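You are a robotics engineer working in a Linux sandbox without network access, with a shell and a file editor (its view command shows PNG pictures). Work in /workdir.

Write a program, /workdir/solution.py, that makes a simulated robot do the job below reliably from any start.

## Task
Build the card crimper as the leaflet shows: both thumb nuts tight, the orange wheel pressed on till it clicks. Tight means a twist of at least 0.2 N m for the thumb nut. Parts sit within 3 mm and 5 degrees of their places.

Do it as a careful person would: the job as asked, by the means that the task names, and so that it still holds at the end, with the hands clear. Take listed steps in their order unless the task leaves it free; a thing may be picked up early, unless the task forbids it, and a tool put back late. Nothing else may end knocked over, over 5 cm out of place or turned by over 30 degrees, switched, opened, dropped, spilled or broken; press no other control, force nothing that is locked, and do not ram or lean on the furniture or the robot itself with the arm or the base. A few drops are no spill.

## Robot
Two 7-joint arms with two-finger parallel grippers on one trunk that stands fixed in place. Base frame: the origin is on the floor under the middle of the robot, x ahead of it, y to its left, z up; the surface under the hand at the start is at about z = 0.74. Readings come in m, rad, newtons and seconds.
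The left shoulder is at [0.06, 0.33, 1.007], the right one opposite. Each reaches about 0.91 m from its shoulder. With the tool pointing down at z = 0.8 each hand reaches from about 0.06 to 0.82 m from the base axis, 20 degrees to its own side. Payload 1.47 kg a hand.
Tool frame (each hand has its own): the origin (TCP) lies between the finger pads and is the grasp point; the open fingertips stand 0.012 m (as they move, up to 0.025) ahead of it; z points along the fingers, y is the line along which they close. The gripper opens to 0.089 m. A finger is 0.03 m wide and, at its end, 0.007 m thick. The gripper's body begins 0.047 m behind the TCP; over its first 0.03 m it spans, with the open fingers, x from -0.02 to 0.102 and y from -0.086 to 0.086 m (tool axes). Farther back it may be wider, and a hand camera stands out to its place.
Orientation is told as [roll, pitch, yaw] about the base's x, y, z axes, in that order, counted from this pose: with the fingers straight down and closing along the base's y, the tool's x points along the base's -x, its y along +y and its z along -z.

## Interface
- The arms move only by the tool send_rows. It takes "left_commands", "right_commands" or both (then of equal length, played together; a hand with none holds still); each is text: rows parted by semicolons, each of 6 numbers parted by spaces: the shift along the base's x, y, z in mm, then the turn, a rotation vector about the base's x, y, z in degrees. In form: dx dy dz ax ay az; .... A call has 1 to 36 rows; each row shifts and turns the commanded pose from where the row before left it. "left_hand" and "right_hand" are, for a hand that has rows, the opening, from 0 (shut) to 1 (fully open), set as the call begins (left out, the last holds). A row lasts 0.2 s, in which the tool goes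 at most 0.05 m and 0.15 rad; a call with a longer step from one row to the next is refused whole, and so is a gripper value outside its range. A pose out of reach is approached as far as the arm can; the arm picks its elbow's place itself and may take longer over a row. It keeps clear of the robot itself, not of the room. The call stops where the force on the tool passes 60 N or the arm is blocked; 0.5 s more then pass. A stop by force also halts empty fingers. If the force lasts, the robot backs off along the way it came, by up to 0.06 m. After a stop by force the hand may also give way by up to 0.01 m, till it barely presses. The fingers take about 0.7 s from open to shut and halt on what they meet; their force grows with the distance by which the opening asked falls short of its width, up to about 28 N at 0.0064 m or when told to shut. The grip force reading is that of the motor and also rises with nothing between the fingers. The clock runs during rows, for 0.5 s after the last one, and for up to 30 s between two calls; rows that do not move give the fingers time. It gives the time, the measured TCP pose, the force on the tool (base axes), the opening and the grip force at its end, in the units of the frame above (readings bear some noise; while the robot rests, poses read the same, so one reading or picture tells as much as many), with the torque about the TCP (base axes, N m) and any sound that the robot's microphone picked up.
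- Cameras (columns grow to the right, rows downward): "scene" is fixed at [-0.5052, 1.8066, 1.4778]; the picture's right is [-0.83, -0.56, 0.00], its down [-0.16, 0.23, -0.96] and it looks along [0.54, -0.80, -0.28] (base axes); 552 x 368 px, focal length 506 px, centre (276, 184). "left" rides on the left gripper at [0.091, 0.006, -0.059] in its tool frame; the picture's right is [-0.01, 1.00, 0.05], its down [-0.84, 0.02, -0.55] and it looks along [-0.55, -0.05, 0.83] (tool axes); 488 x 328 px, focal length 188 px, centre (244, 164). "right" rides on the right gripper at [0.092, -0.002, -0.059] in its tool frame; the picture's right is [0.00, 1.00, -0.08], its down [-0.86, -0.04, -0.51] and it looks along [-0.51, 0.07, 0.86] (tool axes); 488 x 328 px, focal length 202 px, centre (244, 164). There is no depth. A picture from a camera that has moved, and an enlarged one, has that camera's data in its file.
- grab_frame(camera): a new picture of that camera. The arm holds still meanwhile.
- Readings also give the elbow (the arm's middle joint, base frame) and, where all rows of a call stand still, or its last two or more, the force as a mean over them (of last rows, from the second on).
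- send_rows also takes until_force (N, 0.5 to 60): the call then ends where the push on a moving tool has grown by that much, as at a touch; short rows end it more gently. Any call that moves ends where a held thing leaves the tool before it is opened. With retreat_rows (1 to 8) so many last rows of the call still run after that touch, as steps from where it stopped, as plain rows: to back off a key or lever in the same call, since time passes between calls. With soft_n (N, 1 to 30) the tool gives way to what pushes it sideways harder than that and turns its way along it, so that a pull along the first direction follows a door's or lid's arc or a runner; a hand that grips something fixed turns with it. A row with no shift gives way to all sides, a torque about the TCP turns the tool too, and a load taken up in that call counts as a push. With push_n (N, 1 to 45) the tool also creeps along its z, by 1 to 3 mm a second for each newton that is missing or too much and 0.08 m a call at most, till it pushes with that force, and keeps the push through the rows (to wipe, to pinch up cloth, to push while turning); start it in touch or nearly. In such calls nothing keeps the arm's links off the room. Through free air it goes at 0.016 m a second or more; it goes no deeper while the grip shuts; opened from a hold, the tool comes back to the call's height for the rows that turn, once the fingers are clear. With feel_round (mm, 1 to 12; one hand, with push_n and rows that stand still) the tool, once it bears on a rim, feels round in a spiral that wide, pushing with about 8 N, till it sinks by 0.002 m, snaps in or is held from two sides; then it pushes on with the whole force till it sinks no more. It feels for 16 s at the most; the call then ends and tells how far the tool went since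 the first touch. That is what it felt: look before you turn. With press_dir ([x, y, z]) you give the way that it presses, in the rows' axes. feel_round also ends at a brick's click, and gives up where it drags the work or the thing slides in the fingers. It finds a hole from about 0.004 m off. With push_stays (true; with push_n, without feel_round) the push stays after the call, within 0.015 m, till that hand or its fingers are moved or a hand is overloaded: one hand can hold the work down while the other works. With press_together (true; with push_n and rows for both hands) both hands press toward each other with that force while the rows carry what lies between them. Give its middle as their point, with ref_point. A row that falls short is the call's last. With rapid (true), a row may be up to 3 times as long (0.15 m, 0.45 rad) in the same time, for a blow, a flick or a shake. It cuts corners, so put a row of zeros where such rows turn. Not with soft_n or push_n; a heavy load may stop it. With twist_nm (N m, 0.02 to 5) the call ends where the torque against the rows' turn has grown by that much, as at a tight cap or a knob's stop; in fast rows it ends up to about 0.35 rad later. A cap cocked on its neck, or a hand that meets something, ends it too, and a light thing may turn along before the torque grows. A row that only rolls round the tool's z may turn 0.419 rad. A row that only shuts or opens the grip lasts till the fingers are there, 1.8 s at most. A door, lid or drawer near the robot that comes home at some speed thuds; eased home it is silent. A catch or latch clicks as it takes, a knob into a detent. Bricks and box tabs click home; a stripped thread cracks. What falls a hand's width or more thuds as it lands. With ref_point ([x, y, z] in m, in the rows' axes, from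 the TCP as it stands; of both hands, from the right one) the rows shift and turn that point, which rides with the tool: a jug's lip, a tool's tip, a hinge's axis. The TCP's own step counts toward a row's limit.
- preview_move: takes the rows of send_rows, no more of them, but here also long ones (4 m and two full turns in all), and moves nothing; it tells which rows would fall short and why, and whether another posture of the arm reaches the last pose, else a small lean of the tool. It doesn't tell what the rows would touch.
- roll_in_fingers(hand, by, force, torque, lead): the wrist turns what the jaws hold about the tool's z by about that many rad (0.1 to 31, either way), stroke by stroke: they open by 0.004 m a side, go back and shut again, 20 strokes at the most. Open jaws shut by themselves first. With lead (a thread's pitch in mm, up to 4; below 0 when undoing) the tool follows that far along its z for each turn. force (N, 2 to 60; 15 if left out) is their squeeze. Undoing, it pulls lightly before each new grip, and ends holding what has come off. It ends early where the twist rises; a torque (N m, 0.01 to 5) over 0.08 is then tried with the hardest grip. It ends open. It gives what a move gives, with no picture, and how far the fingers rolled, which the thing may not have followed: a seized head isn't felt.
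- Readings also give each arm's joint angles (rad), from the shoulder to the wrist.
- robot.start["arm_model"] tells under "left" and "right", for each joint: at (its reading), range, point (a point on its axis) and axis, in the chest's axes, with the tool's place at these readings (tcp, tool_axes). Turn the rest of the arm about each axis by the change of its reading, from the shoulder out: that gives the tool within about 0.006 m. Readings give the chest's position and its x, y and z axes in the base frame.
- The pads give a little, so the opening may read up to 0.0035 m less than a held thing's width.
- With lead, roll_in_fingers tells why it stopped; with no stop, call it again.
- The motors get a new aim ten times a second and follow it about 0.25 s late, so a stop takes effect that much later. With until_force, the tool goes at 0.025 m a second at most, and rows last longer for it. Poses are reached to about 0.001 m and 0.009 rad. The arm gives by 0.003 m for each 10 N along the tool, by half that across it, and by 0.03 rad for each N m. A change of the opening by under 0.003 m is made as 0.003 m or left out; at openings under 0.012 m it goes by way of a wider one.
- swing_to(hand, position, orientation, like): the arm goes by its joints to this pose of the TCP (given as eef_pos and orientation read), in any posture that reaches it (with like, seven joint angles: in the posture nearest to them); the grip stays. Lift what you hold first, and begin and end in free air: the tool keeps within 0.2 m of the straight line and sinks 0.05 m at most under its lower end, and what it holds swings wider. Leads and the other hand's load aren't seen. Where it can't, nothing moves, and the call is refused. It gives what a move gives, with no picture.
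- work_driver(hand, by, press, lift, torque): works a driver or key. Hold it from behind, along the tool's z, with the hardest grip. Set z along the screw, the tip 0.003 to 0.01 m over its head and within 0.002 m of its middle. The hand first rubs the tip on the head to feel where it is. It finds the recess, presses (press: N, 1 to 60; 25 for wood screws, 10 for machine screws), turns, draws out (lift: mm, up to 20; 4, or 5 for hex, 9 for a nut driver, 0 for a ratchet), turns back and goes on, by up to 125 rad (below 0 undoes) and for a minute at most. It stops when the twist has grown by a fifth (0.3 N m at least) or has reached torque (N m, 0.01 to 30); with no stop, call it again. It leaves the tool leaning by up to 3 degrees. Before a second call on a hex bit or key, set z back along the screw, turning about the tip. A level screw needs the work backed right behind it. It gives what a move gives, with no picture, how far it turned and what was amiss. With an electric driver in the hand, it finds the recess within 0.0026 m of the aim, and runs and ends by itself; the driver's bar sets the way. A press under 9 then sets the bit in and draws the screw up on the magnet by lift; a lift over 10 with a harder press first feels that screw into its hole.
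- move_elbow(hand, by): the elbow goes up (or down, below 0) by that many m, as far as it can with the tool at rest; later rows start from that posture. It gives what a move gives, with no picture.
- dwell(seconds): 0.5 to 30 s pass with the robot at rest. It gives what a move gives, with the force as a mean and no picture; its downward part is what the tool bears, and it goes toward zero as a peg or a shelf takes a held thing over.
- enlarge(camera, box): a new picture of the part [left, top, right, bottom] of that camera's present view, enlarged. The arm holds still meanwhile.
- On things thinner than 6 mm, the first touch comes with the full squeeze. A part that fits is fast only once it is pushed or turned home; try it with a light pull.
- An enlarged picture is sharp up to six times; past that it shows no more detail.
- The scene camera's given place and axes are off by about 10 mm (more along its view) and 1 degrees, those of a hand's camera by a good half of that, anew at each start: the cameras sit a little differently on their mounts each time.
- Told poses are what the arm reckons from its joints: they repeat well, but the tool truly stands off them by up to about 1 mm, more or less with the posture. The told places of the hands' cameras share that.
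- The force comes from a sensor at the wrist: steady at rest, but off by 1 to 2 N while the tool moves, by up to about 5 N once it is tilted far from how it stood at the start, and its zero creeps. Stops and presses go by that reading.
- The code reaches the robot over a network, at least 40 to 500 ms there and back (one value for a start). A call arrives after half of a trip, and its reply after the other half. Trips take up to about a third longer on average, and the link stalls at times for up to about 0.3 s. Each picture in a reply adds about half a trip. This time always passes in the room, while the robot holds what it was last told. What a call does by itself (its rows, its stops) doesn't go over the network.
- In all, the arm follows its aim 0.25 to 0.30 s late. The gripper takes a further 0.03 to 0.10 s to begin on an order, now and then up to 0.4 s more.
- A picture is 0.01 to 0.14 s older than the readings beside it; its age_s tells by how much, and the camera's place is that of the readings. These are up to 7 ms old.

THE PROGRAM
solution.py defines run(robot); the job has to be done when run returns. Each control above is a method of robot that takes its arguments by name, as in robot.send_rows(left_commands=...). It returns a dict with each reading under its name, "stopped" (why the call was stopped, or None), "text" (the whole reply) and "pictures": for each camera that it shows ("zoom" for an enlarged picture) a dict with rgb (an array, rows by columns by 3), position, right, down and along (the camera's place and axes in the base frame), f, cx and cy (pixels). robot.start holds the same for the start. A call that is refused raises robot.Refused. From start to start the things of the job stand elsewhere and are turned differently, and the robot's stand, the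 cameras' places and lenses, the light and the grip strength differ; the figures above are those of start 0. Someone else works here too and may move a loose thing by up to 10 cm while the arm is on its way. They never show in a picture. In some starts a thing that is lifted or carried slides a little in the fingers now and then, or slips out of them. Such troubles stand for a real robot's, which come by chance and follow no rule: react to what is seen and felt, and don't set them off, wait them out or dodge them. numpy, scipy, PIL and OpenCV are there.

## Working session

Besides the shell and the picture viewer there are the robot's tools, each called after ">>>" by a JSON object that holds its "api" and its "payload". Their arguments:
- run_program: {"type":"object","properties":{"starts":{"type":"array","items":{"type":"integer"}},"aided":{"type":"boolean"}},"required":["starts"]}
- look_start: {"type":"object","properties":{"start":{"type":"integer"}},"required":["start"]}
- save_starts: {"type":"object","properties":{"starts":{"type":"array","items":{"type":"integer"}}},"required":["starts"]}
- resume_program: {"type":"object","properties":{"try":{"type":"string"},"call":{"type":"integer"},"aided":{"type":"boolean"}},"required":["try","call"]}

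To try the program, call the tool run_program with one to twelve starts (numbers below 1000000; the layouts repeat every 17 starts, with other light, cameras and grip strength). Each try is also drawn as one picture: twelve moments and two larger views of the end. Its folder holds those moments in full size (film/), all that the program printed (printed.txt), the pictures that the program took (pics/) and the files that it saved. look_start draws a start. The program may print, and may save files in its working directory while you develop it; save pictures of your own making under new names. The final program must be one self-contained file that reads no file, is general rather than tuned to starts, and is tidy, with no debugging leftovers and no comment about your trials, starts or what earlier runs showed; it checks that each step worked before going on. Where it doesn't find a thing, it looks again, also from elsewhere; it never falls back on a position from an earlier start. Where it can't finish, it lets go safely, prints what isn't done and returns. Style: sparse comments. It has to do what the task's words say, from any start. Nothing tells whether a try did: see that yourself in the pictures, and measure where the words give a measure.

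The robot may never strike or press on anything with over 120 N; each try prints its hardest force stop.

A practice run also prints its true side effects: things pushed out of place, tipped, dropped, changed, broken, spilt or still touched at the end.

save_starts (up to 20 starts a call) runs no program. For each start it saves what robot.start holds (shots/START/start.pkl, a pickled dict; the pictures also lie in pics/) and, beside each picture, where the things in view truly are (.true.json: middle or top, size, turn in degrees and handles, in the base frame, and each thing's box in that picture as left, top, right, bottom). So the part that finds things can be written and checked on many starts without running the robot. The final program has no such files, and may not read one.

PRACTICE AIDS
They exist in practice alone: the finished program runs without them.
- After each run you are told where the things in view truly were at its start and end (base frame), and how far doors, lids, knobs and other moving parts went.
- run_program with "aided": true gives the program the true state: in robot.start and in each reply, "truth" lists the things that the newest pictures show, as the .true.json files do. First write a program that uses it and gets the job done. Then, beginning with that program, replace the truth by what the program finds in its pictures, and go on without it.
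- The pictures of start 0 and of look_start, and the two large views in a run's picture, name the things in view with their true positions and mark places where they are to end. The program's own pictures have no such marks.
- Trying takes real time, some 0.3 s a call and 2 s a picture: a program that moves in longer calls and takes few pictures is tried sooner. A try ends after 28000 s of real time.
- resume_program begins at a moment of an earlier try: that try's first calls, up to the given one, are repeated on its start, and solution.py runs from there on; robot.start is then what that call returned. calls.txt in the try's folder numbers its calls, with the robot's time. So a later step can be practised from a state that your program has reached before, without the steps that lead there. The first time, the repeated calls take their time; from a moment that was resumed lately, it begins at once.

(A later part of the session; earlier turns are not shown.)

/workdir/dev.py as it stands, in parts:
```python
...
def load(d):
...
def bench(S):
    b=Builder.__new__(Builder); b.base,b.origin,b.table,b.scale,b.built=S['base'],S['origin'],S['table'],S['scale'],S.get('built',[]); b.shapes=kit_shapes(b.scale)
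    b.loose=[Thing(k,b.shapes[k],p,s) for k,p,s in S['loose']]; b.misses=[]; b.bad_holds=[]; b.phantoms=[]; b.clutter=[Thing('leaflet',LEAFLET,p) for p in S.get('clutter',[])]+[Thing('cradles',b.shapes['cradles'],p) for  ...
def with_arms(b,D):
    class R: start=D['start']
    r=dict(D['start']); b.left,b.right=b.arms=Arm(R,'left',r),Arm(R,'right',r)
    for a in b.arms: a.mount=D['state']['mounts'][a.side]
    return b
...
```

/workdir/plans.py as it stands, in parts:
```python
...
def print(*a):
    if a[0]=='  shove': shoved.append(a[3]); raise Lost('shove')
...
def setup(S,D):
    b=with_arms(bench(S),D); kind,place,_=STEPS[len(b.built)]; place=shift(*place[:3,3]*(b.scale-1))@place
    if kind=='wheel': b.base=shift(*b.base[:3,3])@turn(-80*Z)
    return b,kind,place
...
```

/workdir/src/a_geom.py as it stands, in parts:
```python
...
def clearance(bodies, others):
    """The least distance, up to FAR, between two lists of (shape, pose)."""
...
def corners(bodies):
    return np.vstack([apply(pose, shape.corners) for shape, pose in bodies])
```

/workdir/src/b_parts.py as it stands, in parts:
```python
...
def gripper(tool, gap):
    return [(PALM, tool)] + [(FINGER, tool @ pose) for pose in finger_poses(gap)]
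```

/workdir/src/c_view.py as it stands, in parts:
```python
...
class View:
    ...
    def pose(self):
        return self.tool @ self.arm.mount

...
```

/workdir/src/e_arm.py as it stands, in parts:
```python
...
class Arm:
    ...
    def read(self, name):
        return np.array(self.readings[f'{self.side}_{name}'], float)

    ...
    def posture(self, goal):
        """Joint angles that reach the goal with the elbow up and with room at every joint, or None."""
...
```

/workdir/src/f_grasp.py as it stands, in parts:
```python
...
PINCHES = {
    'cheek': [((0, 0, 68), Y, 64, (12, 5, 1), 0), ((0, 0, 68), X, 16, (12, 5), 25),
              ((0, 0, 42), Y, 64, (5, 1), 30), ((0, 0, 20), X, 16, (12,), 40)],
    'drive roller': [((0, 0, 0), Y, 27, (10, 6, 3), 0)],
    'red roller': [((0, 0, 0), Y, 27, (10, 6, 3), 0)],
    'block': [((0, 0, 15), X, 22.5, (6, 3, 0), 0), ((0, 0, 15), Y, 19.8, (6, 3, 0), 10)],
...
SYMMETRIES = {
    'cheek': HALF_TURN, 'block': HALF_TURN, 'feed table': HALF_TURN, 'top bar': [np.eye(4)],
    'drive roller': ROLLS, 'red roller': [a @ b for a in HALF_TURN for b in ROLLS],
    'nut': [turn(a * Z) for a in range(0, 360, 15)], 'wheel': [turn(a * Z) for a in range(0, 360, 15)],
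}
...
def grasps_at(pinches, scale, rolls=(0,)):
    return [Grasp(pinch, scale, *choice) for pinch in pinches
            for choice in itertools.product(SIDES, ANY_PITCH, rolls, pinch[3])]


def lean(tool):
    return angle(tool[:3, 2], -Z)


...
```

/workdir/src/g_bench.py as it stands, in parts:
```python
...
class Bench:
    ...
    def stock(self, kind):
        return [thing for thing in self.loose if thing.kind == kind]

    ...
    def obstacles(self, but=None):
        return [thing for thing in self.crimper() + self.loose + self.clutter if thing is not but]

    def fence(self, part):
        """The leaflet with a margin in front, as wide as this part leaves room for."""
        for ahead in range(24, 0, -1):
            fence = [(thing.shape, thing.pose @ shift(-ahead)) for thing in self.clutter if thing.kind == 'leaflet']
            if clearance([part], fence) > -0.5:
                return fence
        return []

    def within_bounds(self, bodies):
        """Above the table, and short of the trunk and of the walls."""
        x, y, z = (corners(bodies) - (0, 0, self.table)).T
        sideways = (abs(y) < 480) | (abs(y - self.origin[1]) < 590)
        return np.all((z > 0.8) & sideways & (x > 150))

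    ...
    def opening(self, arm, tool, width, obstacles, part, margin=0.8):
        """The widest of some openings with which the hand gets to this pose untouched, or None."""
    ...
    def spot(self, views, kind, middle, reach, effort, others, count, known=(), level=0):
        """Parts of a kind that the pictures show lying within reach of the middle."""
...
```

View /tmp/m.png

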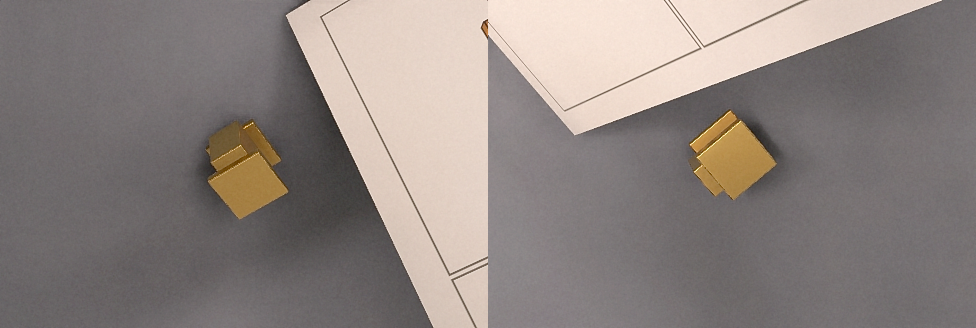

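View /workdir/runs/032_start250/film.png

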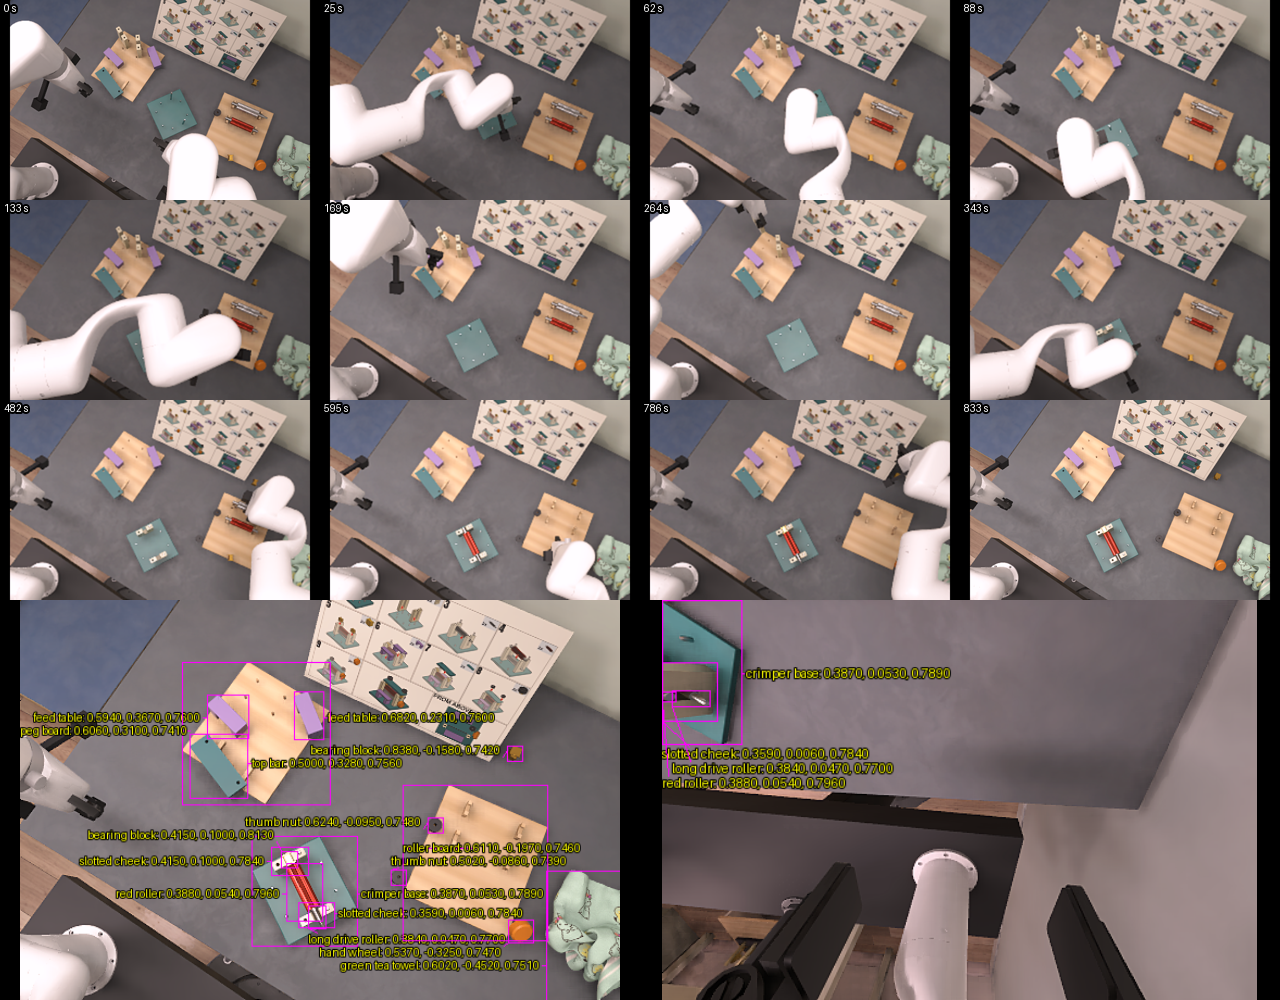

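```bash
cd /workdir && export OMP_NUM_THREADS=1 OPENBLAS_NUM_THREADS=1 && cat > q4.py <<'E'
import sys; sys.argv=['x']; __name__='q'
exec(open('/workdir/plans.py').read())
D=pickle.load(open('/workdir/runs/032_start250/log.pkl','rb')); D['log']=None
pickle.dump(D,open('/tmp/d250.pkl','wb'))
S=D['state']; b,kind,place=setup(S,D); P=builtins.print
thing=b.stock(kind)[0]; P(thing.pose, b.origin, b.table)
L=[t for t in b.clutter if t.kind=='leaflet'][0]; P(L.pose, corners([L]))
P('clear',clearance([thing],[L]), clearance([thing],b.fence(thing)))
arm=b.right
starts=[thing.pose@t for t in SYMMETRIES[kind]]
for g in grasps_at(PINCHES[kind],b.scale,(0,-10,10,-22,22)):
    for s in starts:
        tool=s@g.tool
        if lean(tool)<46 and g.name[4]==3:
            obs=b.obstacles(thing)+b.fence(thing)
            shut=gripper(tool,g.width)
            r=(b.within_bounds(shut), arm.posture(tool) is not None, round(clearance(shut,obs),1), round(clearance(shut,b.obstacles(thing)),1), b.opening(arm,tool,g.width,obs,(thing.shape,s)))
            if r[1] and r[2]>-8: P(g.name,round(lean(tool)),tool[:3,2],r)
E
python q4.py
```

```text
[[   0.99   -0.12   -0.04  810.88]
 [   0.12    0.99   -0.   -160.76]
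 [   0.04    0.      1.    733.13]
 [   0.      0.      0.      1.  ]] [527.24  52.84 731.99] 732.4623709551477
[[  1.    -0.07   0.   782.24]
 [  0.07   1.     0.    82.84]
 [  0.     0.     1.   731.99]
 [  0.     0.     0.     1.  ]] [[ 805.43 -134.07  731.99]
 [ 805.43 -134.07  731.99]
 [ 775.02  300.87  731.99]
 [ 775.02  300.87  731.99]
 [1016.92 -119.28  731.99]
 [1016.92 -119.28  731.99]
 [ 986.5   315.66  731.99]
 [ 986.5   315.66  731.99]
 [ 995.97 -120.74  993.99]
 [ 995.97 -120.74 1001.99]
 [ 965.55  314.2   993.99]
 [ 965.55  314.2  1001.99]
 [1016.92 -119.28  993.99]
 [1016.92 -119.28 1001.99]
 [ 986.5   315.66  993.99]
 [ 986.5   315.66 1001.99]]
clear 12.0 12.0
((0, 0, 15), 22.5, 0, -10, 3) 12 [ 0.21  0.03 -0.98] (np.True_, True, np.float64(6.3), np.float64(10.1), np.float64(41.97657309747676))
((0, 0, 15), 22.5, 0, 10, 3) 12 [ 0.21  0.03 -0.98] (np.True_, True, np.float64(6.3), np.float64(10.1), np.float64(41.97657309747676))
((0, 0, 15), 22.5, 0, -22, 3) 24 [ 0.41  0.05 -0.91] (np.True_, True, np.float64(10.3), np.float64(10.3), np.float64(41.97657309747676))
((0, 0, 15), 22.5, 0, 22, 3) 24 [ 0.41  0.05 -0.91] (np.True_, True, np.float64(10.3), np.float64(10.3), np.float64(41.97657309747676))
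((0, 0, 15), 22.5, 8, -10, 3) 15 [ 0.19  0.16 -0.97] (np.True_, True, np.float64(10.5), np.float64(10.5), np.float64(41.97657309747676))
((0, 0, 15), 22.5, 8, 10, 3) 15 [ 0.23 -0.11 -0.97] (np.True_, True, np.float64(2.6), np.float64(7.8), np.float64(41.97657309747676))
((0, 0, 15), 22.5, 8, -22, 3) 25 [ 0.39  0.18 -0.9 ] (np.True_, True, np.float64(10.6), np.float64(11.2), np.float64(41.97657309747676))
((0, 0, 15), 22.5, 8, 22, 3) 25 [ 0.42 -0.08 -0.9 ] (np.True_, True, np.float64(5.9), np.float64(8.2), np.float64(41.97657309747676))
((0, 0, 15), 22.5, -8, -10, 3) 15 [ 0.23 -0.11 -0.97] (np.True_, True, np.float64(2.6), np.float64(7.8), np.float64(41.97657309747676))
((0, 0, 15), 22.5, -8, 10, 3) 15 [ 0.19  0.16 -0.97] (np.True_, True, np.float64(10.5), np.float64(10.5), np.float64(41.97657309747676))
((0, 0, 15), 22.5, -8, -22, 3) 25 [ 0.42 -0.08 -0.9 ] (np.True_, True, np.float64(5.9), np.float64(8.2), np.float64(41.97657309747676))
((0, 0, 15), 22.5, -8, 22, 3) 25 [ 0.39  0.18 -0.9 ] (np.True_, True, np.float64(10.6), np.float64(11.2), np.float64(41.97657309747676))
((0, 0, 15), 22.5, 16, -10, 3) 20 [ 0.18  0.29 -0.94] (np.True_, True, np.float64(11.2), np.float64(11.4), np.float64(41.97657309747676))
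((0, 0, 15), 22.5, 16, -22, 3) 29 [ 0.37  0.3  -0.88] (np.True_, True, np.float64(9.7), np.float64(11.4), np.float64(41.97657309747676))
((0, 0, 15), 22.5, 16, 22, 3) 29 [ 0.44 -0.2  -0.88] (np.True_, True, np.float64(1.6), np.float64(6.3), None)
((0, 0, 15), 22.5, -16, 10, 3) 20 [ 0.18  0.29 -0.94] (np.True_, True, np.float64(11.2), np.float64(11.4), np.float64(41.97657309747676))
((0, 0, 15), 22.5, -16, -22, 3) 29 [ 0.44 -0.2  -0.88] (np.True_, True, np.float64(1.6), np.float64(6.3), None)
((0, 0, 15), 22.5, -16, 22, 3) 29 [ 0.37  0.3  -0.88] (np.True_, True, np.float64(9.7), np.float64(11.4), np.float64(41.97657309747676))
((0, 0, 15), 22.5, 22, -10, 3) 25 [ 0.16  0.39 -0.91] (np.True_, True, np.float64(11.0), np.float64(11.2), np.float64(41.97657309747676))
((0, 0, 15), 22.5, 22, -22, 3) 32 [ 0.36  0.39 -0.84] (np.False_, True, np.float64(9.8), 12.0, None)
((0, 0, 15), 22.5, 22, 22, 3) 32 [ 0.45 -0.3  -0.84] (np.False_, True, np.float64(-1.1), np.float64(5.1), None)
((0, 0, 15), 22.5, -22, 10, 3) 25 [ 0.16  0.39 -0.91] (np.True_, True, np.float64(11.0), np.float64(11.2), np.float64(41.97657309747676))
((0, 0, 15), 22.5, -22, -22, 3) 32 [ 0.45 -0.3  -0.84] (np.False_, True, np.float64(-1.1), np.float64(5.1), None)
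((0, 0, 15), 22.5, -22, 22, 3) 32 [ 0.36  0.39 -0.84] (np.False_, True, np.float64(9.8), 12.0, None)
((0, 0, 15), 22.5, 28, -10, 3) 30 [ 0.15  0.48 -0.86] (np.True_, True, np.float64(11.9), 12.0, np.float64(41.97657309747676))
((0, 0, 15), 22.5, 28, -22, 3) 37 [ 0.35  0.48 -0.8 ] (np.False_, True, np.float64(9.7), 12.0, None)
((0, 0, 15), 22.5, 28, 22, 3) 37 [ 0.46 -0.38 -0.8 ] (np.False_, True, np.float64(-2.8), np.float64(4.1), None)
((0, 0, 15), 22.5, -28, 10, 3) 30 [ 0.15  0.48 -0.86] (np.True_, True, np.float64(11.9), 12.0, np.float64(41.97657309747676))
((0, 0, 15), 22.5, -28, -22, 3) 37 [ 0.46 -0.38 -0.8 ] (np.False_, True, np.float64(-2.8), np.float64(4.1), None)
((0, 0, 15), 22.5, -28, 22, 3) 37 [ 0.35  0.48 -0.8 ] (np.False_, True, np.float64(9.7), 12.0, None)
((0, 0, 15), 22.5, 36, -10, 3) 38 [ 0.13  0.6  -0.79] (np.True_, True, 12.0, 12.0, np.float64(41.97657309747676))
((0, 0, 15), 22.5, 36, -22, 3) 43 [ 0.33  0.59 -0.74] (np.False_, True, np.float64(10.2), 12.0, None)
((0, 0, 15), 22.5, 36, 22, 3) 43 [ 0.47 -0.49 -0.74] (np.False_, True, np.float64(-5.5), np.float64(3.2), None)
((0, 0, 15), 22.5, -36, 10, 3) 38 [ 0.13  0.6  -0.79] (np.False_, True, 12.0, 12.0, None)
((0, 0, 15), 22.5, -36, -22, 3) 43 [ 0.47 -0.49 -0.74] (np.False_, True, np.float64(-5.5), np.float64(3.2), None)
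((0, 0, 15), 22.5, -36, 22, 3) 43 [ 0.33  0.59 -0.74] (np.False_, True, np.float64(10.2), 12.0, None)
((0, 0, 15), 22.5, 0, -10, 3) 12 [ 0.21  0.03 -0.98] (np.True_, True, np.float64(6.3), np.float64(10.1), np.float64(41.97657309747676))
((0, 0, 15), 22.5, 0, 10, 3) 12 [ 0.21  0.03 -0.98] (np.True_, True, np.float64(6.3), np.float64(10.1), np.float64(41.97657309747676))
((0, 0, 15), 22.5, 0, -22, 3) 24 [ 0.41  0.05 -0.91] (np.True_, True, np.float64(10.3), np.float64(10.3), np.float64(41.97657309747676))
((0, 0, 15), 22.5, 0, 22, 3) 24 [ 0.41  0.05 -0.91] (np.True_, True, np.float64(10.3), np.float64(10.3), np.float64(41.97657309747676))
((0, 0, 15), 22.5, 8, -10, 3) 15 [ 0.19  0.16 -0.97] (np.True_, True, np.float64(10.5), np.float64(10.5), np.float64(41.97657309747676))
((0, 0, 15), 22.5, 8, 10, 3) 15 [ 0.23 -0.11 -0.97] (np.True_, True, np.float64(2.6), np.float64(7.8), np.float64(41.97657309747676))
((0, 0, 15), 22.5, 8, -22, 3) 25 [ 0.39  0.18 -0.9 ] (np.True_, True, np.float64(10.6), np.float64(11.2), np.float64(41.97657309747676))
((0, 0, 15), 22.5, 8, 22, 3) 25 [ 0.42 -0.08 -0.9 ] (np.True_, True, np.float64(5.9), np.float64(8.2), np.float64(41.97657309747676))
((0, 0, 15), 22.5, -8, -10, 3) 15 [ 0.23 -0.11 -0.97] (np.True_, True, np.float64(2.6), np.float64(7.8), np.float64(41.97657309747676))
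((0, 0, 15), 22.5, -8, 10, 3) 15 [ 0.19  0.16 -0.97] (np.True_, True, np.float64(10.5), np.float64(10.5), np.float64(41.97657309747676))
((0, 0, 15), 22.5, -8, -22, 3) 25 [ 0.42 -0.08 -0.9 ] (np.True_, True, np.float64(5.9), np.float64(8.2), np.float64(41.97657309747676))
((0, 0, 15), 22.5, -8, 22, 3) 25 [ 0.39  0.18 -0.9 ] (np.True_, True, np.float64(10.6), np.float64(11.2), np.float64(41.97657309747676))
((0, 0, 15), 22.5, 16, -10, 3) 20 [ 0.18  0.29 -0.94] (np.True_, True, np.float64(11.2), np.float64(11.4), np.float64(41.97657309747676))
((0, 0, 15), 22.5, 16, -22, 3) 29 [ 0.37  0.3  -0.88] (np.True_, True, np.float64(9.7), np.float64(11.4), np.float64(41.97657309747676))
((0, 0, 15), 22.5, 16, 22, 3) 29 [ 0.44 -0.2  -0.88] (np.True_, True, np.float64(1.6), np.float64(6.3), None)
((0, 0, 15), 22.5, -16, 10, 3) 20 [ 0.18  0.29 -0.94] (np.True_, True, np.float64(11.2), np.float64(11.4), np.float64(41.97657309747676))
((0, 0, 15), 22.5, -16, -22, 3) 29 [ 0.44 -0.2  -0.88] (np.True_, True, np.float64(1.6), np.float64(6.3), None)
((0, 0, 15), 22.5, -16, 22, 3) 29 [ 0.37  0.3  -0.88] (np.True_, True, np.float64(9.7), np.float64(11.4), np.float64(41.97657309747676))
((0, 0, 15), 22.5, 22, -10, 3) 25 [ 0.16  0.39 -0.91] (np.True_, True, np.float64(11.0), np.float64(11.2), np.float64(41.97657309747676))
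((0, 0, 15), 22.5, 22, -22, 3) 32 [ 0.36  0.39 -0.84] (np.False_, True, np.float64(9.8), 12.0, None)
((0, 0, 15), 22.5, 22, 22, 3) 32 [ 0.45 -0.3  -0.84] (np.False_, True, np.float64(-1.1), np.float64(5.1), None)
((0, 0, 15), 22.5, -22, 10, 3) 25 [ 0.16  0.39 -0.91] (np.True_, True, np.float64(11.0), np.float64(11.2), np.float64(41.97657309747676))
((0, 0, 15), 22.5, -22, -22, 3) 32 [ 0.45 -0.3  -0.84] (np.False_, True, np.float64(-1.1), np.float64(5.1), None)
((0, 0, 15), 22.5, -22, 22, 3) 32 [ 0.36  0.39 -0.84] (np.False_, True, np.float64(9.8), 12.0, None)
((0, 0, 15), 22.5, 28, -10, 3) 30 [ 0.15  0.48 -0.86] (np.True_, True, np.float64(11.9), 12.0, np.float64(41.97657309747676))
((0, 0, 15), 22.5, 28, -22, 3) 37 [ 0.35  0.48 -0.8 ] (np.False_, True, np.float64(9.7), 12.0, None)
((0, 0, 15), 22.5, 28, 22, 3) 37 [ 0.46 -0.38 -0.8 ] (np.False_, True, np.float64(-2.8), np.float64(4.1), None)
((0, 0, 15), 22.5, -28, 10, 3) 30 [ 0.15  0.48 -0.86] (np.True_, True, np.float64(11.9), 12.0, np.float64(41.97657309747676))
((0, 0, 15), 22.5, -28, -22, 3) 37 [ 0.46 -0.38 -0.8 ] (np.False_, True, np.float64(-2.8), np.float64(4.1), None)
((0, 0, 15), 22.5, -28, 22, 3) 37 [ 0.35  0.48 -0.8 ] (np.False_, True, np.float64(9.7), 12.0, None)
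((0, 0, 15), 22.5, 36, -10, 3) 38 [ 0.13  0.6  -0.79] (np.True_, True, 12.0, 12.0, np.float64(41.97657309747676))
((0, 0, 15), 22.5, 36, -22, 3) 43 [ 0.33  0.59 -0.74] (np.False_, True, np.float64(10.2), 12.0, None)
((0, 0, 15), 22.5, 36, 22, 3) 43 [ 0.47 -0.49 -0.74] (np.False_, True, np.float64(-5.5), np.float64(3.2), None)
((0, 0, 15), 22.5, -36, 10, 3) 38 [ 0.13  0.6  -0.79] (np.False_, True, 12.0, 12.0, None)
((0, 0, 15), 22.5, -36, -22, 3) 43 [ 0.47 -0.49 -0.74] (np.False_, True, np.float64(-5.5), np.float64(3.2), None)
((0, 0, 15), 22.5, -36, 22, 3) 43 [ 0.33  0.59 -0.74] (np.False_, True, np.float64(10.2), 12.0, None)
((0, 0, 15), 19.8, 16, 0, 3) 18 [ 0.31  0.04 -0.95] (np.True_, True, np.float64(2.5), np.float64(6.8), None)
((0, 0, 15), 19.8, 16, 10, 3) 21 [ 0.28  0.21 -0.94] (np.True_, True, np.float64(3.9), np.float64(8.9), np.float64(25.33938432577955))
((0, 0, 15), 19.8, 16, 22, 3) 28 [ 0.24  0.41 -0.88] (np.True_, True, np.float64(6.3), np.float64(8.6), np.float64(31.33938432577955))
((0, 0, 15), 19.8, -16, 10, 3) 21 [ 0.33 -0.14 -0.94] (np.True_, True, np.float64(-0.7), np.float64(4.3), None)
((0, 0, 15), 19.8, -16, -22, 3) 28 [ 0.24  0.41 -0.88] (np.True_, True, np.float64(6.3), np.float64(8.6), np.float64(31.33938432577955))
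((0, 0, 15), 19.8, -16, 22, 3) 28 [ 0.33 -0.34 -0.88] (np.True_, True, np.float64(-3.9), np.float64(2.1), None)
((0, 0, 15), 19.8, 22, 0, 3) 24 [ 0.41  0.05 -0.91] (np.True_, True, np.float64(2.6), np.float64(8.5), None)
((0, 0, 15), 19.8, 22, -10, 3) 26 [ 0.42 -0.12 -0.9 ] (np.True_, True, np.float64(-5.8), np.float64(4.0), None)
((0, 0, 15), 19.8, 22, 10, 3) 26 [ 0.38  0.22 -0.9 ] (np.True_, True, np.float64(4.0), np.float64(8.9), np.float64(25.33938432577955))
((0, 0, 15), 19.8, 22, 22, 3) 32 [ 0.33  0.42 -0.85] (np.True_, True, np.float64(5.7), np.float64(8.0), np.float64(39.33938432577955))
((0, 0, 15), 19.8, -22, 10, 3) 26 [ 0.42 -0.12 -0.9 ] (np.True_, True, np.float64(-0.2), np.float64(4.0), None)
((0, 0, 15), 19.8, -22, -22, 3) 32 [ 0.33  0.42 -0.85] (np.True_, True, np.float64(5.7), np.float64(8.0), np.float64(39.33938432577955))
((0, 0, 15), 19.8, -22, 22, 3) 32 [ 0.42 -0.33 -0.85] (np.True_, True, np.float64(-3.8), np.float64(-3.1), None)
((0, 0, 15), 19.8, 28, 0, 3) 30 [ 0.5   0.06 -0.86] (np.True_, True, np.float64(2.6), np.float64(9.4), None)
((0, 0, 15), 19.8, 28, -10, 3) 32 [ 0.51 -0.11 -0.85] (np.True_, True, np.float64(-0.1), np.float64(4.8), None)
((0, 0, 15), 19.8, 28, 10, 3) 32 [ 0.47  0.23 -0.85] (np.True_, True, np.float64(4.0), np.float64(8.7), np.float64(25.33938432577955))
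((0, 0, 15), 19.8, 28, -22, 3) 37 [ 0.51 -0.32 -0.8 ] (np.False_, True, np.float64(-4.6), np.float64(2.3), None)
((0, 0, 15), 19.8, 28, 22, 3) 37 [ 0.42  0.43 -0.8 ] (np.False_, True, np.float64(5.3), np.float64(7.9), None)
((0, 0, 15), 19.8, -28, -10, 3) 32 [ 0.47  0.23 -0.85] (np.True_, True, np.float64(4.0), np.float64(6.4), None)
((0, 0, 15), 19.8, -28, 10, 3) 32 [ 0.51 -0.11 -0.85] (np.True_, True, np.float64(-0.1), np.float64(4.8), None)
((0, 0, 15), 19.8, -28, -22, 3) 37 [ 0.42  0.43 -0.8 ] (np.False_, True, np.float64(1.0), np.float64(1.0), None)
((0, 0, 15), 19.8, -28, 22, 3) 37 [ 0.51 -0.32 -0.8 ] (np.False_, True, np.float64(-7.8), np.float64(-7.8), None)
((0, 0, 15), 19.8, 36, -10, 3) 39 [ 0.63 -0.1  -0.77] (np.True_, True, np.float64(0.1), np.float64(6.0), None)
((0, 0, 15), 19.8, 36, -22, 3) 43 [ 0.61 -0.3  -0.73] (np.False_, True, np.float64(-2.6), np.float64(2.3), None)
((0, 0, 15), 19.8, 36, 22, 3) 43 [ 0.52  0.44 -0.73] (np.False_, True, np.float64(5.5), np.float64(10.0), None)
((0, 0, 15), 19.8, -36, 10, 3) 39 [ 0.63 -0.1  -0.77] (np.False_, True, np.float64(-4.0), np.float64(-4.0), None)
((0, 0, 15), 19.8, -36, -22, 3) 43 [ 0.52  0.44 -0.73] (np.False_, True, np.float64(-4.3), np.float64(-4.3), None)
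((0, 0, 15), 19.8, 16, 0, 3) 18 [ 0.31  0.04 -0.95] (np.True_, True, np.float64(2.5), np.float64(6.8), None)
((0, 0, 15), 19.8, 16, 10, 3) 21 [ 0.28  0.21 -0.94] (np.True_, True, np.float64(3.9), np.float64(8.9), np.float64(25.33938432577955))
((0, 0, 15), 19.8, 16, 22, 3) 28 [ 0.24  0.41 -0.88] (np.True_, True, np.float64(6.3), np.float64(8.6), np.float64(31.33938432577955))
((0, 0, 15), 19.8, -16, 10, 3) 21 [ 0.33 -0.14 -0.94] (np.True_, True, np.float64(-0.7), np.float64(4.3), None)
((0, 0, 15), 19.8, -16, -22, 3) 28 [ 0.24  0.41 -0.88] (np.True_, True, np.float64(6.3), np.float64(8.6), np.float64(31.33938432577955))
((0, 0, 15), 19.8, -16, 22, 3) 28 [ 0.33 -0.34 -0.88] (np.True_, True, np.float64(-3.9), np.float64(2.1), None)
((0, 0, 15), 19.8, 22, 0, 3) 24 [ 0.41  0.05 -0.91] (np.True_, True, np.float64(2.6), np.float64(8.5), None)
((0, 0, 15), 19.8, 22, -10, 3) 26 [ 0.42 -0.12 -0.9 ] (np.True_, True, np.float64(-5.8), np.float64(4.0), None)
((0, 0, 15), 19.8, 22, 10, 3) 26 [ 0.38  0.22 -0.9 ] (np.True_, True, np.float64(4.0), np.float64(8.9), np.float64(25.33938432577955))
((0, 0, 15), 19.8, 22, 22, 3) 32 [ 0.33  0.42 -0.85] (np.True_, True, np.float64(5.7), np.float64(8.0), np.float64(39.33938432577955))
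((0, 0, 15), 19.8, -22, 10, 3) 26 [ 0.42 -0.12 -0.9 ] (np.True_, True, np.float64(-0.2), np.float64(4.0), None)
((0, 0, 15), 19.8, -22, -22, 3) 32 [ 0.33  0.42 -0.85] (np.True_, True, np.float64(5.7), np.float64(8.0), np.float64(39.33938432577955))
((0, 0, 15), 19.8, -22, 22, 3) 32 [ 0.42 -0.33 -0.85] (np.True_, True, np.float64(-3.8), np.float64(-3.1), None)
((0, 0, 15), 19.8, 28, 0, 3) 30 [ 0.5   0.06 -0.86] (np.True_, True, np.float64(2.6), np.float64(9.4), None)
((0, 0, 15), 19.8, 28, -10, 3) 32 [ 0.51 -0.11 -0.85] (np.True_, True, np.float64(-0.1), np.float64(4.8), None)
((0, 0, 15), 19.8, 28, 10, 3) 32 [ 0.47  0.23 -0.85] (np.True_, True, np.float64(4.0), np.float64(8.7), np.float64(25.33938432577955))
((0, 0, 15), 19.8, 28, -22, 3) 37 [ 0.51 -0.32 -0.8 ] (np.False_, True, np.float64(-4.6), np.float64(2.3), None)
((0, 0, 15), 19.8, 28, 22, 3) 37 [ 0.42  0.43 -0.8 ] (np.False_, True, np.float64(5.3), np.float64(7.9), None)
((0, 0, 15), 19.8, -28, -10, 3) 32 [ 0.47  0.23 -0.85] (np.True_, True, np.float64(4.0), np.float64(6.4), None)
((0, 0, 15), 19.8, -28, 10, 3) 32 [ 0.51 -0.11 -0.85] (np.True_, True, np.float64(-0.1), np.float64(4.8), None)
((0, 0, 15), 19.8, -28, -22, 3) 37 [ 0.42  0.43 -0.8 ] (np.False_, True, np.float64(1.0), np.float64(1.0), None)
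((0, 0, 15), 19.8, -28, 22, 3) 37 [ 0.51 -0.32 -0.8 ] (np.False_, True, np.float64(-7.8), np.float64(-7.8), None)
((0, 0, 15), 19.8, 36, -10, 3) 39 [ 0.63 -0.1  -0.77] (np.True_, True, np.float64(0.1), np.float64(6.0), None)
((0, 0, 15), 19.8, 36, -22, 3) 43 [ 0.61 -0.3  -0.73] (np.False_, True, np.float64(-2.6), np.float64(2.3), None)
((0, 0, 15), 19.8, 36, 22, 3) 43 [ 0.52  0.44 -0.73] (np.False_, True, np.float64(5.5), np.float64(10.0), None)
((0, 0, 15), 19.8, -36, 10, 3) 39 [ 0.63 -0.1  -0.77] (np.False_, True, np.float64(-4.0), np.float64(-4.0), None)
((0, 0, 15), 19.8, -36, -22, 3) 43 [ 0.52  0.44 -0.73] (np.False_, True, np.float64(-4.3), np.float64(-4.3), None)
```

```bash
cd /workdir && grep -E "EXP|shove" runs/032_start{256,260}/log.txt; grep -E "Trouble|LOST|REFUSAL|  miss" runs/032_start*/log.txt | grep -v start250; sed -n '/def spot_leaflet/,/^def spot_towel/p' src/d_find.py
```

```text
runs/032_start256/log.txt:EXP block [ 610.95 -162.54  753.51] 105
runs/032_start256/log.txt:  shove right [ 647.   -157.46  768.05] [-89.12 -12.57   0.  ]
runs/032_start256/log.txt:EXP the block has been pushed along
runs/032_start256/log.txt:EXP top bar [401.91 326.35 746.08] 151
runs/032_start256/log.txt:  shove left [362.82 259.2  767.6 ] [11.32 19.45  0.  ]
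runs/032_start256/log.txt:EXP the top bar has been pushed along
runs/032_start256/log.txt:EXP red roller [ 461.04 -293.    754.33] 197
runs/032_start256/log.txt:EXP result True
runs/032_start260/log.txt:EXP block [ 686.09 -186.89  754.49] 105
runs/032_start260/log.txt:  shove right [ 705.79 -156.96  769.08] [-24.75 -37.58   0.  ]
runs/032_start260/log.txt:EXP the block has been pushed along
runs/032_start260/log.txt:EXP top bar [460.96 295.12 737.02] 151
runs/032_start260/log.txt:  shove left [444.68 234.59 759.05] [ 5.84 21.73  0.  ]
runs/032_start260/log.txt:EXP the top bar has been pushed along
runs/032_start260/log.txt:EXP red roller [ 402.44 -324.05  745.32] 197
runs/032_start260/log.txt:EXP result True
runs/032_start241/log.txt:Trouble: the block is not where it was.
runs/032_start241/log.txt:LOST the feed table slipped out of the fingers [587.2  208.55 866.97]
runs/032_start241/log.txt:Trouble: the feed table slipped out of the fingers.
runs/032_start251/log.txt:LOST the feed table slipped out of the fingers [642.55 349.34 888.69]
runs/032_start251/log.txt:Trouble: the feed table slipped out of the fingers.
runs/032_start256/log.txt:Trouble: the red roller is not where it was.
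runs/032_start260/log.txt:Trouble: the feed table is not where it was.
def spot_leaflet(views, origin):
    """The leaflet on its stand, beyond the base: paper along its lower edge, and none round that."""
    spots = origin + np.mgrid[100:340:5, -150:151:10, 0:1].reshape(3, -1).T
    paper = [(x, y, 1.4 * x) for x in (5, 12) for y in range(-200, 201, 40)]
    bare = [(-6, y, 0) for y in range(-200, 201, 40)] + [(x, 220 * a, 1.4 * x) for x in (5, 12, 20) for a in SIDES]
    fits = []
    for yaw in range(-18, 19, 2):
        scores = np.subtract(*(painted(views, 'leaflet', apply(turn(yaw * Z), points), spots) for points in (paper, bare)))
        fits.append((scores.max(), shift(*spots[scores.argmax()]) @ turn(yaw * Z)))
    score, pose = max(fits, key=lambda fit: fit[0])
    return [Thing('leaflet', LEAFLET, pose, score)] if score > 0.3 else []


def spot_towel(views, middle, table):
```

```bash
cd /workdir && export OMP_NUM_THREADS=1 OPENBLAS_NUM_THREADS=1 && cat > q5.py <<'E'
exec(open('/workdir/dev.py').read())
D,arms,V=load('032_start250')
for e in D['log']:
    if 269<=e['n']<=277:
        r=e['read']; print(e['n'],e['name'],np.array(r['right_eef_pos'])*1000,np.degrees(r['right_orientation']),r['right_contact_force'],r['right_finger_gap'],r['right_grip_force'],e['reply'].get('stopped'),e['reply'].get('heard'))
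S=D['state']; b=with_arms(bench(S),D)
thing=b.stock('block')[0]
f=b.spot(V[-2:],'block',np.array([838,-158,744.]),18,0,[],1)
print(f[0].pose); pickle.dump(f[0].pose,open('/tmp/p250.pkl','wb'))
E
python q5.py; grep -h "plan.* -\?\(10\|22\), [-0-9.]*) cost" runs/0{24,25,26,27,28,29,32}*/log.txt -A3 | cut -c1-130 | head -60
```

```text
269 send_rows [ 787.  -162.8  805.6] [ 21.6    0.23 -83.31] [0.3, 0.0, 0.1] 0.0419 0.0 None None
270 enlarge [ 787.  -162.8  805.6] [ 21.6    0.23 -83.31] [0.3, 0.0, 0.1] 0.0419 0.0 None None
271 send_rows [ 791.8 -162.3  792. ] [ 21.6    0.23 -82.79] [0.3, 0.0, -0.1] 0.0419 0.1 None None
272 send_rows [ 803.3 -161.1  763.7] [ 21.6    0.23 -82.79] [0.2, 0.1, 0.0] 0.0419 0.1 None None
273 send_rows [ 804.  -160.8  767.3] [ 21.83   0.23 -82.79] [0.2, 0.5, 3.6] 0.024 27.7 None None
274 send_rows [ 802.9 -161.1  783.5] [ 21.6    0.17 -82.79] [0.3, 0.2, -0.4] 0.024 28.2 None None
275 send_rows [ 802.6 -161.2  831.2] [ 21.49   0.23 -82.79] [0.5, -0.1, -0.1] 0.0099 0.0 stopped in row 4 (right hand): the held thing left the tool; the commanded pose is now the measured one None
276 send_rows [ 802.3 -161.3  904.6] [ 21.6    0.29 -82.79] [0.2, 0.5, 0.3] 0.0099 0.1 None None
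277 swing_to [ 681.9  -74.7 1126.8] [ 17.76   2.41 -84.74] [0.1, 0.4, 0.4] 0.0099 0.1 None None
   spot block 0 0.67 [ 838 -158  744] T93 h-0.2;
[[  -0.04   -0.1     0.99  826.26]
 [  -0.02    0.99    0.1  -158.95]
 [  -1.     -0.01   -0.04  744.41]
 [   0.      0.      0.      1.  ]]
  plan feed table left ((0, 0, 37.4), 5.7, 8, -22, 6) cost 192.45 lean 37.94 56.13 gaps 20.0 20.0
  pick 0.77 [-0.46 -0.03  0.   -0.   -0.   -0.09]
  held 0.21 [-0.79  0.49 -2.54  0.03  4.85  1.85]
   [341] stopped in row 12 (left hand): TOUCH
--
  plan feed table left ((0, 0, 37.4), 5.7, -8, -22, 6) cost 177.86 lean 23.34 56.13 gaps 20.0 20.0
  pick 0.68 [ 0.32 -0.73  0.   -0.    0.   -0.19]
  held 0.25 [-2.47 -0.6  -1.9  -0.47 -0.65 -1.9 ]
   [381] stopped in row 15 (left hand): TOUCH
--
  plan feed table left ((0, 0, 37.4), 5.7, 0, -22, 6) cost 176.4 lean 22.0 56.0 gaps 20.0 20.0
  pick 0.71 [ 0.38 -0.18  0.    0.   -0.   -0.14]
TROUBLE Failed('the left arm cannot get there: it found no way there; nothing moved')
  held 0.21 [-0.68 -0.03 -2.52 -0.13  0.51  0.42]
--
  plan feed table left ((0, 0, 37.4), 5.7, 180, -22, 6) cost 176.4 lean 22.0 56.0 gaps 20.0 20.0
  pick 0.75 [-0.44 -0.49  0.    0.    0.   -0.09]
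TROUBLE Failed('the left arm cannot get there: it found no way there; nothing moved')
  held 0.21 [-1.22 -0.02 -4.73 -0.23 -0.45  0.39]
--
  plan feed table left ((0, 0, 37.4), 5.7, 0, 22, 6) cost 176.4 lean 22.0 56.0 gaps 20.0 20.0
  pick 0.65 [ 0.45 -0.48  0.    0.    0.    0.04]
  held 0.28 [-2.58  0.96 -0.38  1.35  1.32  0.08]
  lowered -0.65 False
--
  plan feed table left ((0, 0, 37.4), 5.7, 0, 22, 6) cost 176.4 lean 22.0 56.0 gaps 20.0 20.0
  pick 0.72 [-0.84 -0.43  0.   -0.    0.    0.18]
  held 0.28 [-1.8   1.01 -1.11  1.4  -0.01  0.03]
   [561] stopped in row 15 (left hand): TOUCH
--
  plan feed table left ((0, 0, 37.4), 5.7, 0, 22, 6) cost 176.4 lean 22.0 56.0 gaps 20.0 20.0
  pick 0.75 [-0.52 -0.59  0.    0.    0.    0.  ]
  held 0.3 [-2.28  1.07 -0.53  1.43  0.01  0.04]
   [582] stopped in row 14 (left hand): TOUCH
--
  plan block right ((0, 0, 15), 22.5, 68, -10, 0) cost 118.99 lean 24.06 56.59 gaps 20.0 20.0
  pick 0.72 [ 0.07  1.43  0.    0.   -0.    0.9 ]
  held 0.9 [-1.57 -0.7   1.01 -1.65  0.23  0.42]
  lowered -1.5 False
--
  plan feed table left ((0, 0, 37.4), 31.8, 8, -10, 10) cost 39.98 lean 12.78 8.0 gaps 20.0 20.0
  pick 0.72 [-0.28 -0.38  0.    0.    0.   -0.11]
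  held 0.47 [-0.5  -0.14  1.38  0.12 -0.03 -1.39]
  lowered -0.0 False
--
  plan block right ((0, 0, 15), 22.5, 0, -22, 6) cost 66.0 lean 22.0 0.0 gaps 20.0 20.0
  pick 0.0 [ 0.15  0.02  0.    0.   -0.    0.04]
TROUBLE Lost('the block is not where it was')
   spot wheel 0
--
  plan block right ((0, 0, 15), 22.5, 68, 10, 0) cost 148.46 lean 24.06 56.0 gaps 20.0 20.0
  pick 0.68 [ 0.31 -1.    0.    0.   -0.   -0.69]
  held 0.92 [-2.06 -0.04  5.25 -3.75 -0.45  1.35]
  lowered -3.73 False
--
  plan feed table left ((0, 0, 37.4), 31.8, 8, -10, 10) cost 39.98 lean 12.78 8.0 gaps 20.0 20.0
  pick 0.73 [-0.31 -0.12  0.    0.    0.    0.12]
  held 0.48 [ 0.18 -0.12  2.23  0.32  0.19 -0.95]
  lowered 1.79 False
--
```

```bash
cd /workdir && for d in runs/0*; do s=${d##*start}; if [ -f $d/log.txt ] && [ $((s % 17)) = 12 ]; then echo $d; grep -E "plan block" -B1 -A3 $d/log.txt | cut -c1-120 | tail -8; fi; done 2>/dev/null | tail -40; python - <<'E'
import glob,json,numpy as np
for s in sorted(int(d.split('/')[-1]) for d in glob.glob('/workdir/shots/*')):
    T={}
    for f in glob.glob(f'/workdir/shots/{s}/pics/*.true.json'):
        for t in json.load(open(f))['things']:
            if 'centre' in t and t['name'] in('bearing block','thumb nut','hand wheel','feed table','slotted cheek') and t['centre'][0]>0.79: T[t['name']+str(np.round(t['centre'][:2],2))]=t.get('tilt')
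    if T: print(s,s%17,T)
E
```

```text
runs/017_start12
runs/026_start216
runs/027_start216
  held 0.92 [-2.06 -0.04  5.25 -3.75 -0.45  1.35]
  lowered -3.73 False
--
   spot block 0 0.70 [601  55 744] T0 h-0.2;
  plan block left ((0, 0, 15), 22.5, 0, 0, 6) cost 0.0 lean 0.0 0.0 gaps 20.0 20.0
  pick 0.79 [ 0.35  0.08  0.    0.    0.   -0.19]
  held 0.91 [-0.68 -0.01  0.33  0.16 -0.15  0.06]
  base 0.7 [-0.46 -0.44 -0.23]
runs/029_start233
  held 0.93 [-1.98 -0.06  4.64  0.02 -0.03 -0.04]
  base 0.74 [ 0.16 -0.01 -0.19]
--
   spot block 2 0.59 [ 501 -220  752] T0 h8.4;
  plan block right ((0, 0, 15), 22.5, 0, 0, 6) cost 0.0 lean 0.0 0.0 gaps 20.0 20.0
  pick 0.72 [ 0.03  0.55  0.    0.   -0.   -0.22]
  held 0.92 [-1.44  0.07  0.13  0.   -0.2  -0.34]
  base 0.7 [-0.13 -0.25  0.39]
runs/032_start250
  held 0.93 [-0.96  0.05  1.58 -0.14  0.37  0.16]
  base 0.68 [0.36 0.45 0.35]
--
   spot block 0 0.69 [ 811 -161  745] T0 h0.6;
  plan block right ((0, 0, 15), 22.5, 0, -22, 6) cost 66.0 lean 22.0 0.0 gaps 20.0 20.0
  pick 0.59 [-0.43  0.31  0.    0.    0.    0.83]
   [275] stopped in row 4 (right hand): the held thing left the tool
Trouble: the block slipped out of the fingers.
1 1 {'thumb nut[ 0.86 -0.15]': 0}
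4 4 {'feed table[0.82 0.36]': 0}
5 5 {'feed table[0.81 0.15]': 0}
12 12 {'bearing block[ 0.81 -0.16]': 0}
18 1 {'thumb nut[ 0.86 -0.15]': 0}
35 1 {'thumb nut[ 0.86 -0.15]': 0}
103 1 {'thumb nut[ 0.86 -0.15]': 0}
106 4 {'feed table[0.82 0.36]': 19}
107 5 {'feed table[0.81 0.15]': 0}
114 12 {'bearing block[ 0.81 -0.16]': 0}
120 1 {'thumb nut[ 0.86 -0.15]': 0}
123 4 {'feed table[0.81 0.38]': 0}
124 5 {'feed table[0.81 0.15]': 0}
131 12 {'bearing block[ 0.81 -0.16]': 0}
137 1 {'thumb nut[ 0.86 -0.15]': 0}
170001 1 {'thumb nut[ 0.86 -0.15]': 0}
```

```bash
cd /workdir && for r in 027_start216 029_start233; do echo $r; grep -E "STEP block" -A9 runs/$r/log.txt | cut -c1-120 | head -34; done; grep -h "spot nut 0 0... \[ 8[4-9]" -A4 runs/0{24,25,26,27,28,29,32}*/log.txt | cut -c1-140 | grep -A3 plan | head -30
```

```text
027_start216
STEP block 0 call 206
   spot block 0 0.71 [ 501 -220  753] T0 h8.8;
  plan block right ((0, 0, 15), 22.5, 0, 0, 6) cost 0.0 lean 0.0 0.0 gaps 20.0 20.0
  pick 0.73 [ 0.05 -0.1   0.    0.    0.   -0.43]
  held 0.93 [-2.09 -0.05  1.33 -0.01  0.43 -0.03]
  base 0.75 [-0.11  0.46  0.01]
  lowered -2.11 False
  base 0.74 [ 0.24 -0.05 -0.  ]
  located 0.75 [-0.18  0.05 -0.45] 1.91
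  cpu 3.05
STEP block 0 call 231
   spot block 0 0.72 [ 811 -161  744] T0 h0.1;
  plan block right ((0, 0, 15), 22.5, 0, -22, 6) cost 66.0 lean 22.0 0.0 gaps 20.0 20.0
  pick 0.0 [ 0.15  0.02  0.    0.   -0.    0.04]
TROUBLE Lost('the block is not where it was')
   spot wheel 0
   spot block 0 0.72 [ 780 -236  744] T0 h0.6;
STEP block 1 call 254
   spot block 0 0.74 [ 780 -236  744] T1 h0.0;
  plan block right ((0, 0, 15), 19.8, 8, 0, 6) cost 24.11 lean 6.91 8.0 gaps 20.0 20.0
  pick 0.78 [ 0.09 -0.12  0.   -0.   -0.    0.2 ]
   [269] heard: thud | stopped (right hand): the held thing left the tool
TROUBLE Lost('the block slipped out of the fingers')
   spot wheel 0 0.45 [ 546 -335  751] T171 h3.9;
   spot block 0 0.70 [ 465 -178  743] T90 h0.7; 0.30 [ 633 -250  754] T91 h8.6;
STEP block 2 call 281
   spot block 0 0.67 [ 465 -178  742] T90 h0.5;
  plan block right ((0, 0, 15), 22.5, 68, 10, 0) cost 148.46 lean 24.06 56.0 gaps 20.0 20.0
  pick 0.68 [ 0.31 -1.    0.    0.   -0.   -0.69]
  held 0.92 [-2.06 -0.04  5.25 -3.75 -0.45  1.35]
  lowered -3.73 False
STEP block 3 call 301
   spot block 0 0.70 [601  55 744] T0 h-0.2;
  plan block left ((0, 0, 15), 22.5, 0, 0, 6) cost 0.0 lean 0.0 0.0 gaps 20.0 20.0
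029_start233
STEP block 0 call 207
   spot block 0 0.65 [ 812 -162  743] T0 h-0.3;
  plan block right ((0, 0, 15), 22.5, 0, -22, 6) cost 66.0 lean 22.0 0.0 gaps 20.0 20.0
  pick 0.65 [-0.37  0.4   0.   -0.   -0.    0.88]
  held 0.9 [-2.09 -0.19 -0.65 -0.32 -0.7   0.15]
  lowered -0.93 False
STEP block 1 call 228
   spot block 0 0.58 [ 401 -168  743] T0 h0.1;
   spot block 1 0.58 [ 401 -168  743] T0 h0.1;
   spot block 2 0.58 [ 401 -168  743] T0 h0.1;
  plan block right ((0, 0, 15), 22.5, 0, 0, 6) cost 0.0 lean 0.0 0.0 gaps 20.0 20.0
  pick 0.78 [ 0.33  0.13  0.   -0.    0.   -0.44]
  held 0.93 [-1.98 -0.06  4.64  0.02 -0.03 -0.04]
  base 0.74 [ 0.16 -0.01 -0.19]
  held 0.91 [-0.01 -0.01  0.03 -0.03 -0.02 -0.06]
  base 0.72 [ 0.11 -0.02 -0.01]
--
STEP block 0 call 320
   spot block 0 0.59 [ 501 -220  752] T0 h8.4;
   spot block 1 0.59 [ 501 -220  752] T0 h8.4;
   spot block 2 0.59 [ 501 -220  752] T0 h8.4;
  plan block right ((0, 0, 15), 22.5, 0, 0, 6) cost 0.0 lean 0.0 0.0 gaps 20.0 20.0
  pick 0.72 [ 0.03  0.55  0.    0.   -0.   -0.22]
  held 0.92 [-1.44  0.07  0.13  0.   -0.2  -0.34]
  base 0.7 [-0.13 -0.25  0.39]
  lowered -1.07 False
  base 0.7 [-0.02 -0.07  0.  ]
  plan cheek left ((0, 0, 68), 64, 0, 0, 12) cost 0.0 lean 0.0 0.0 gaps 20.0 20.0
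--
   spot nut 0 0.81 [ 860 -147  750] T0 h0.2;
  plan nut right ((0, 0, 11.5), 27.5, 28, 0, 3) cost 65.2 lean 28.0 28.0 gaps 20.0 20.0
  pick 0.77 [-0.14 -0.1   0.    0.    0.    0.23]
  held 0.74 [-0.85 -0.06 -0.31  0.   -0.81 -0.13]
  base 0.68 [ 0.7  -0.1   0.27]
--
  plan cheek left ((0, 0, 68), 64, 0, 0, 12) cost 0.0 lean 0.0 0.0 gaps 20.0 20.0
--
   spot nut 0 0.85 [ 859 -147  751] T0 h0.6;
  plan nut right ((0, 0, 11.5), 27.5, 28, 0, 3) cost 65.2 lean 28.0 28.0 gaps 20.0 20.0
  pick 0.76 [-0.04  0.24  0.    0.    0.    0.06]
  held 0.85 [-1.05  0.01 -0.16  0.13 -0.15 -0.24]
  base 0.75 [-1.03 -0.54  0.01]
--
  plan nut right ((0, 0, 11.5), 27.5, -28, 0, 3) cost 65.2 lean 28.0 28.0 gaps 20.0 20.0
  split 10.2
  pick 0.85 [ 0.14 -0.08  0.    0.    0.   -0.78]
  split 20.51
```

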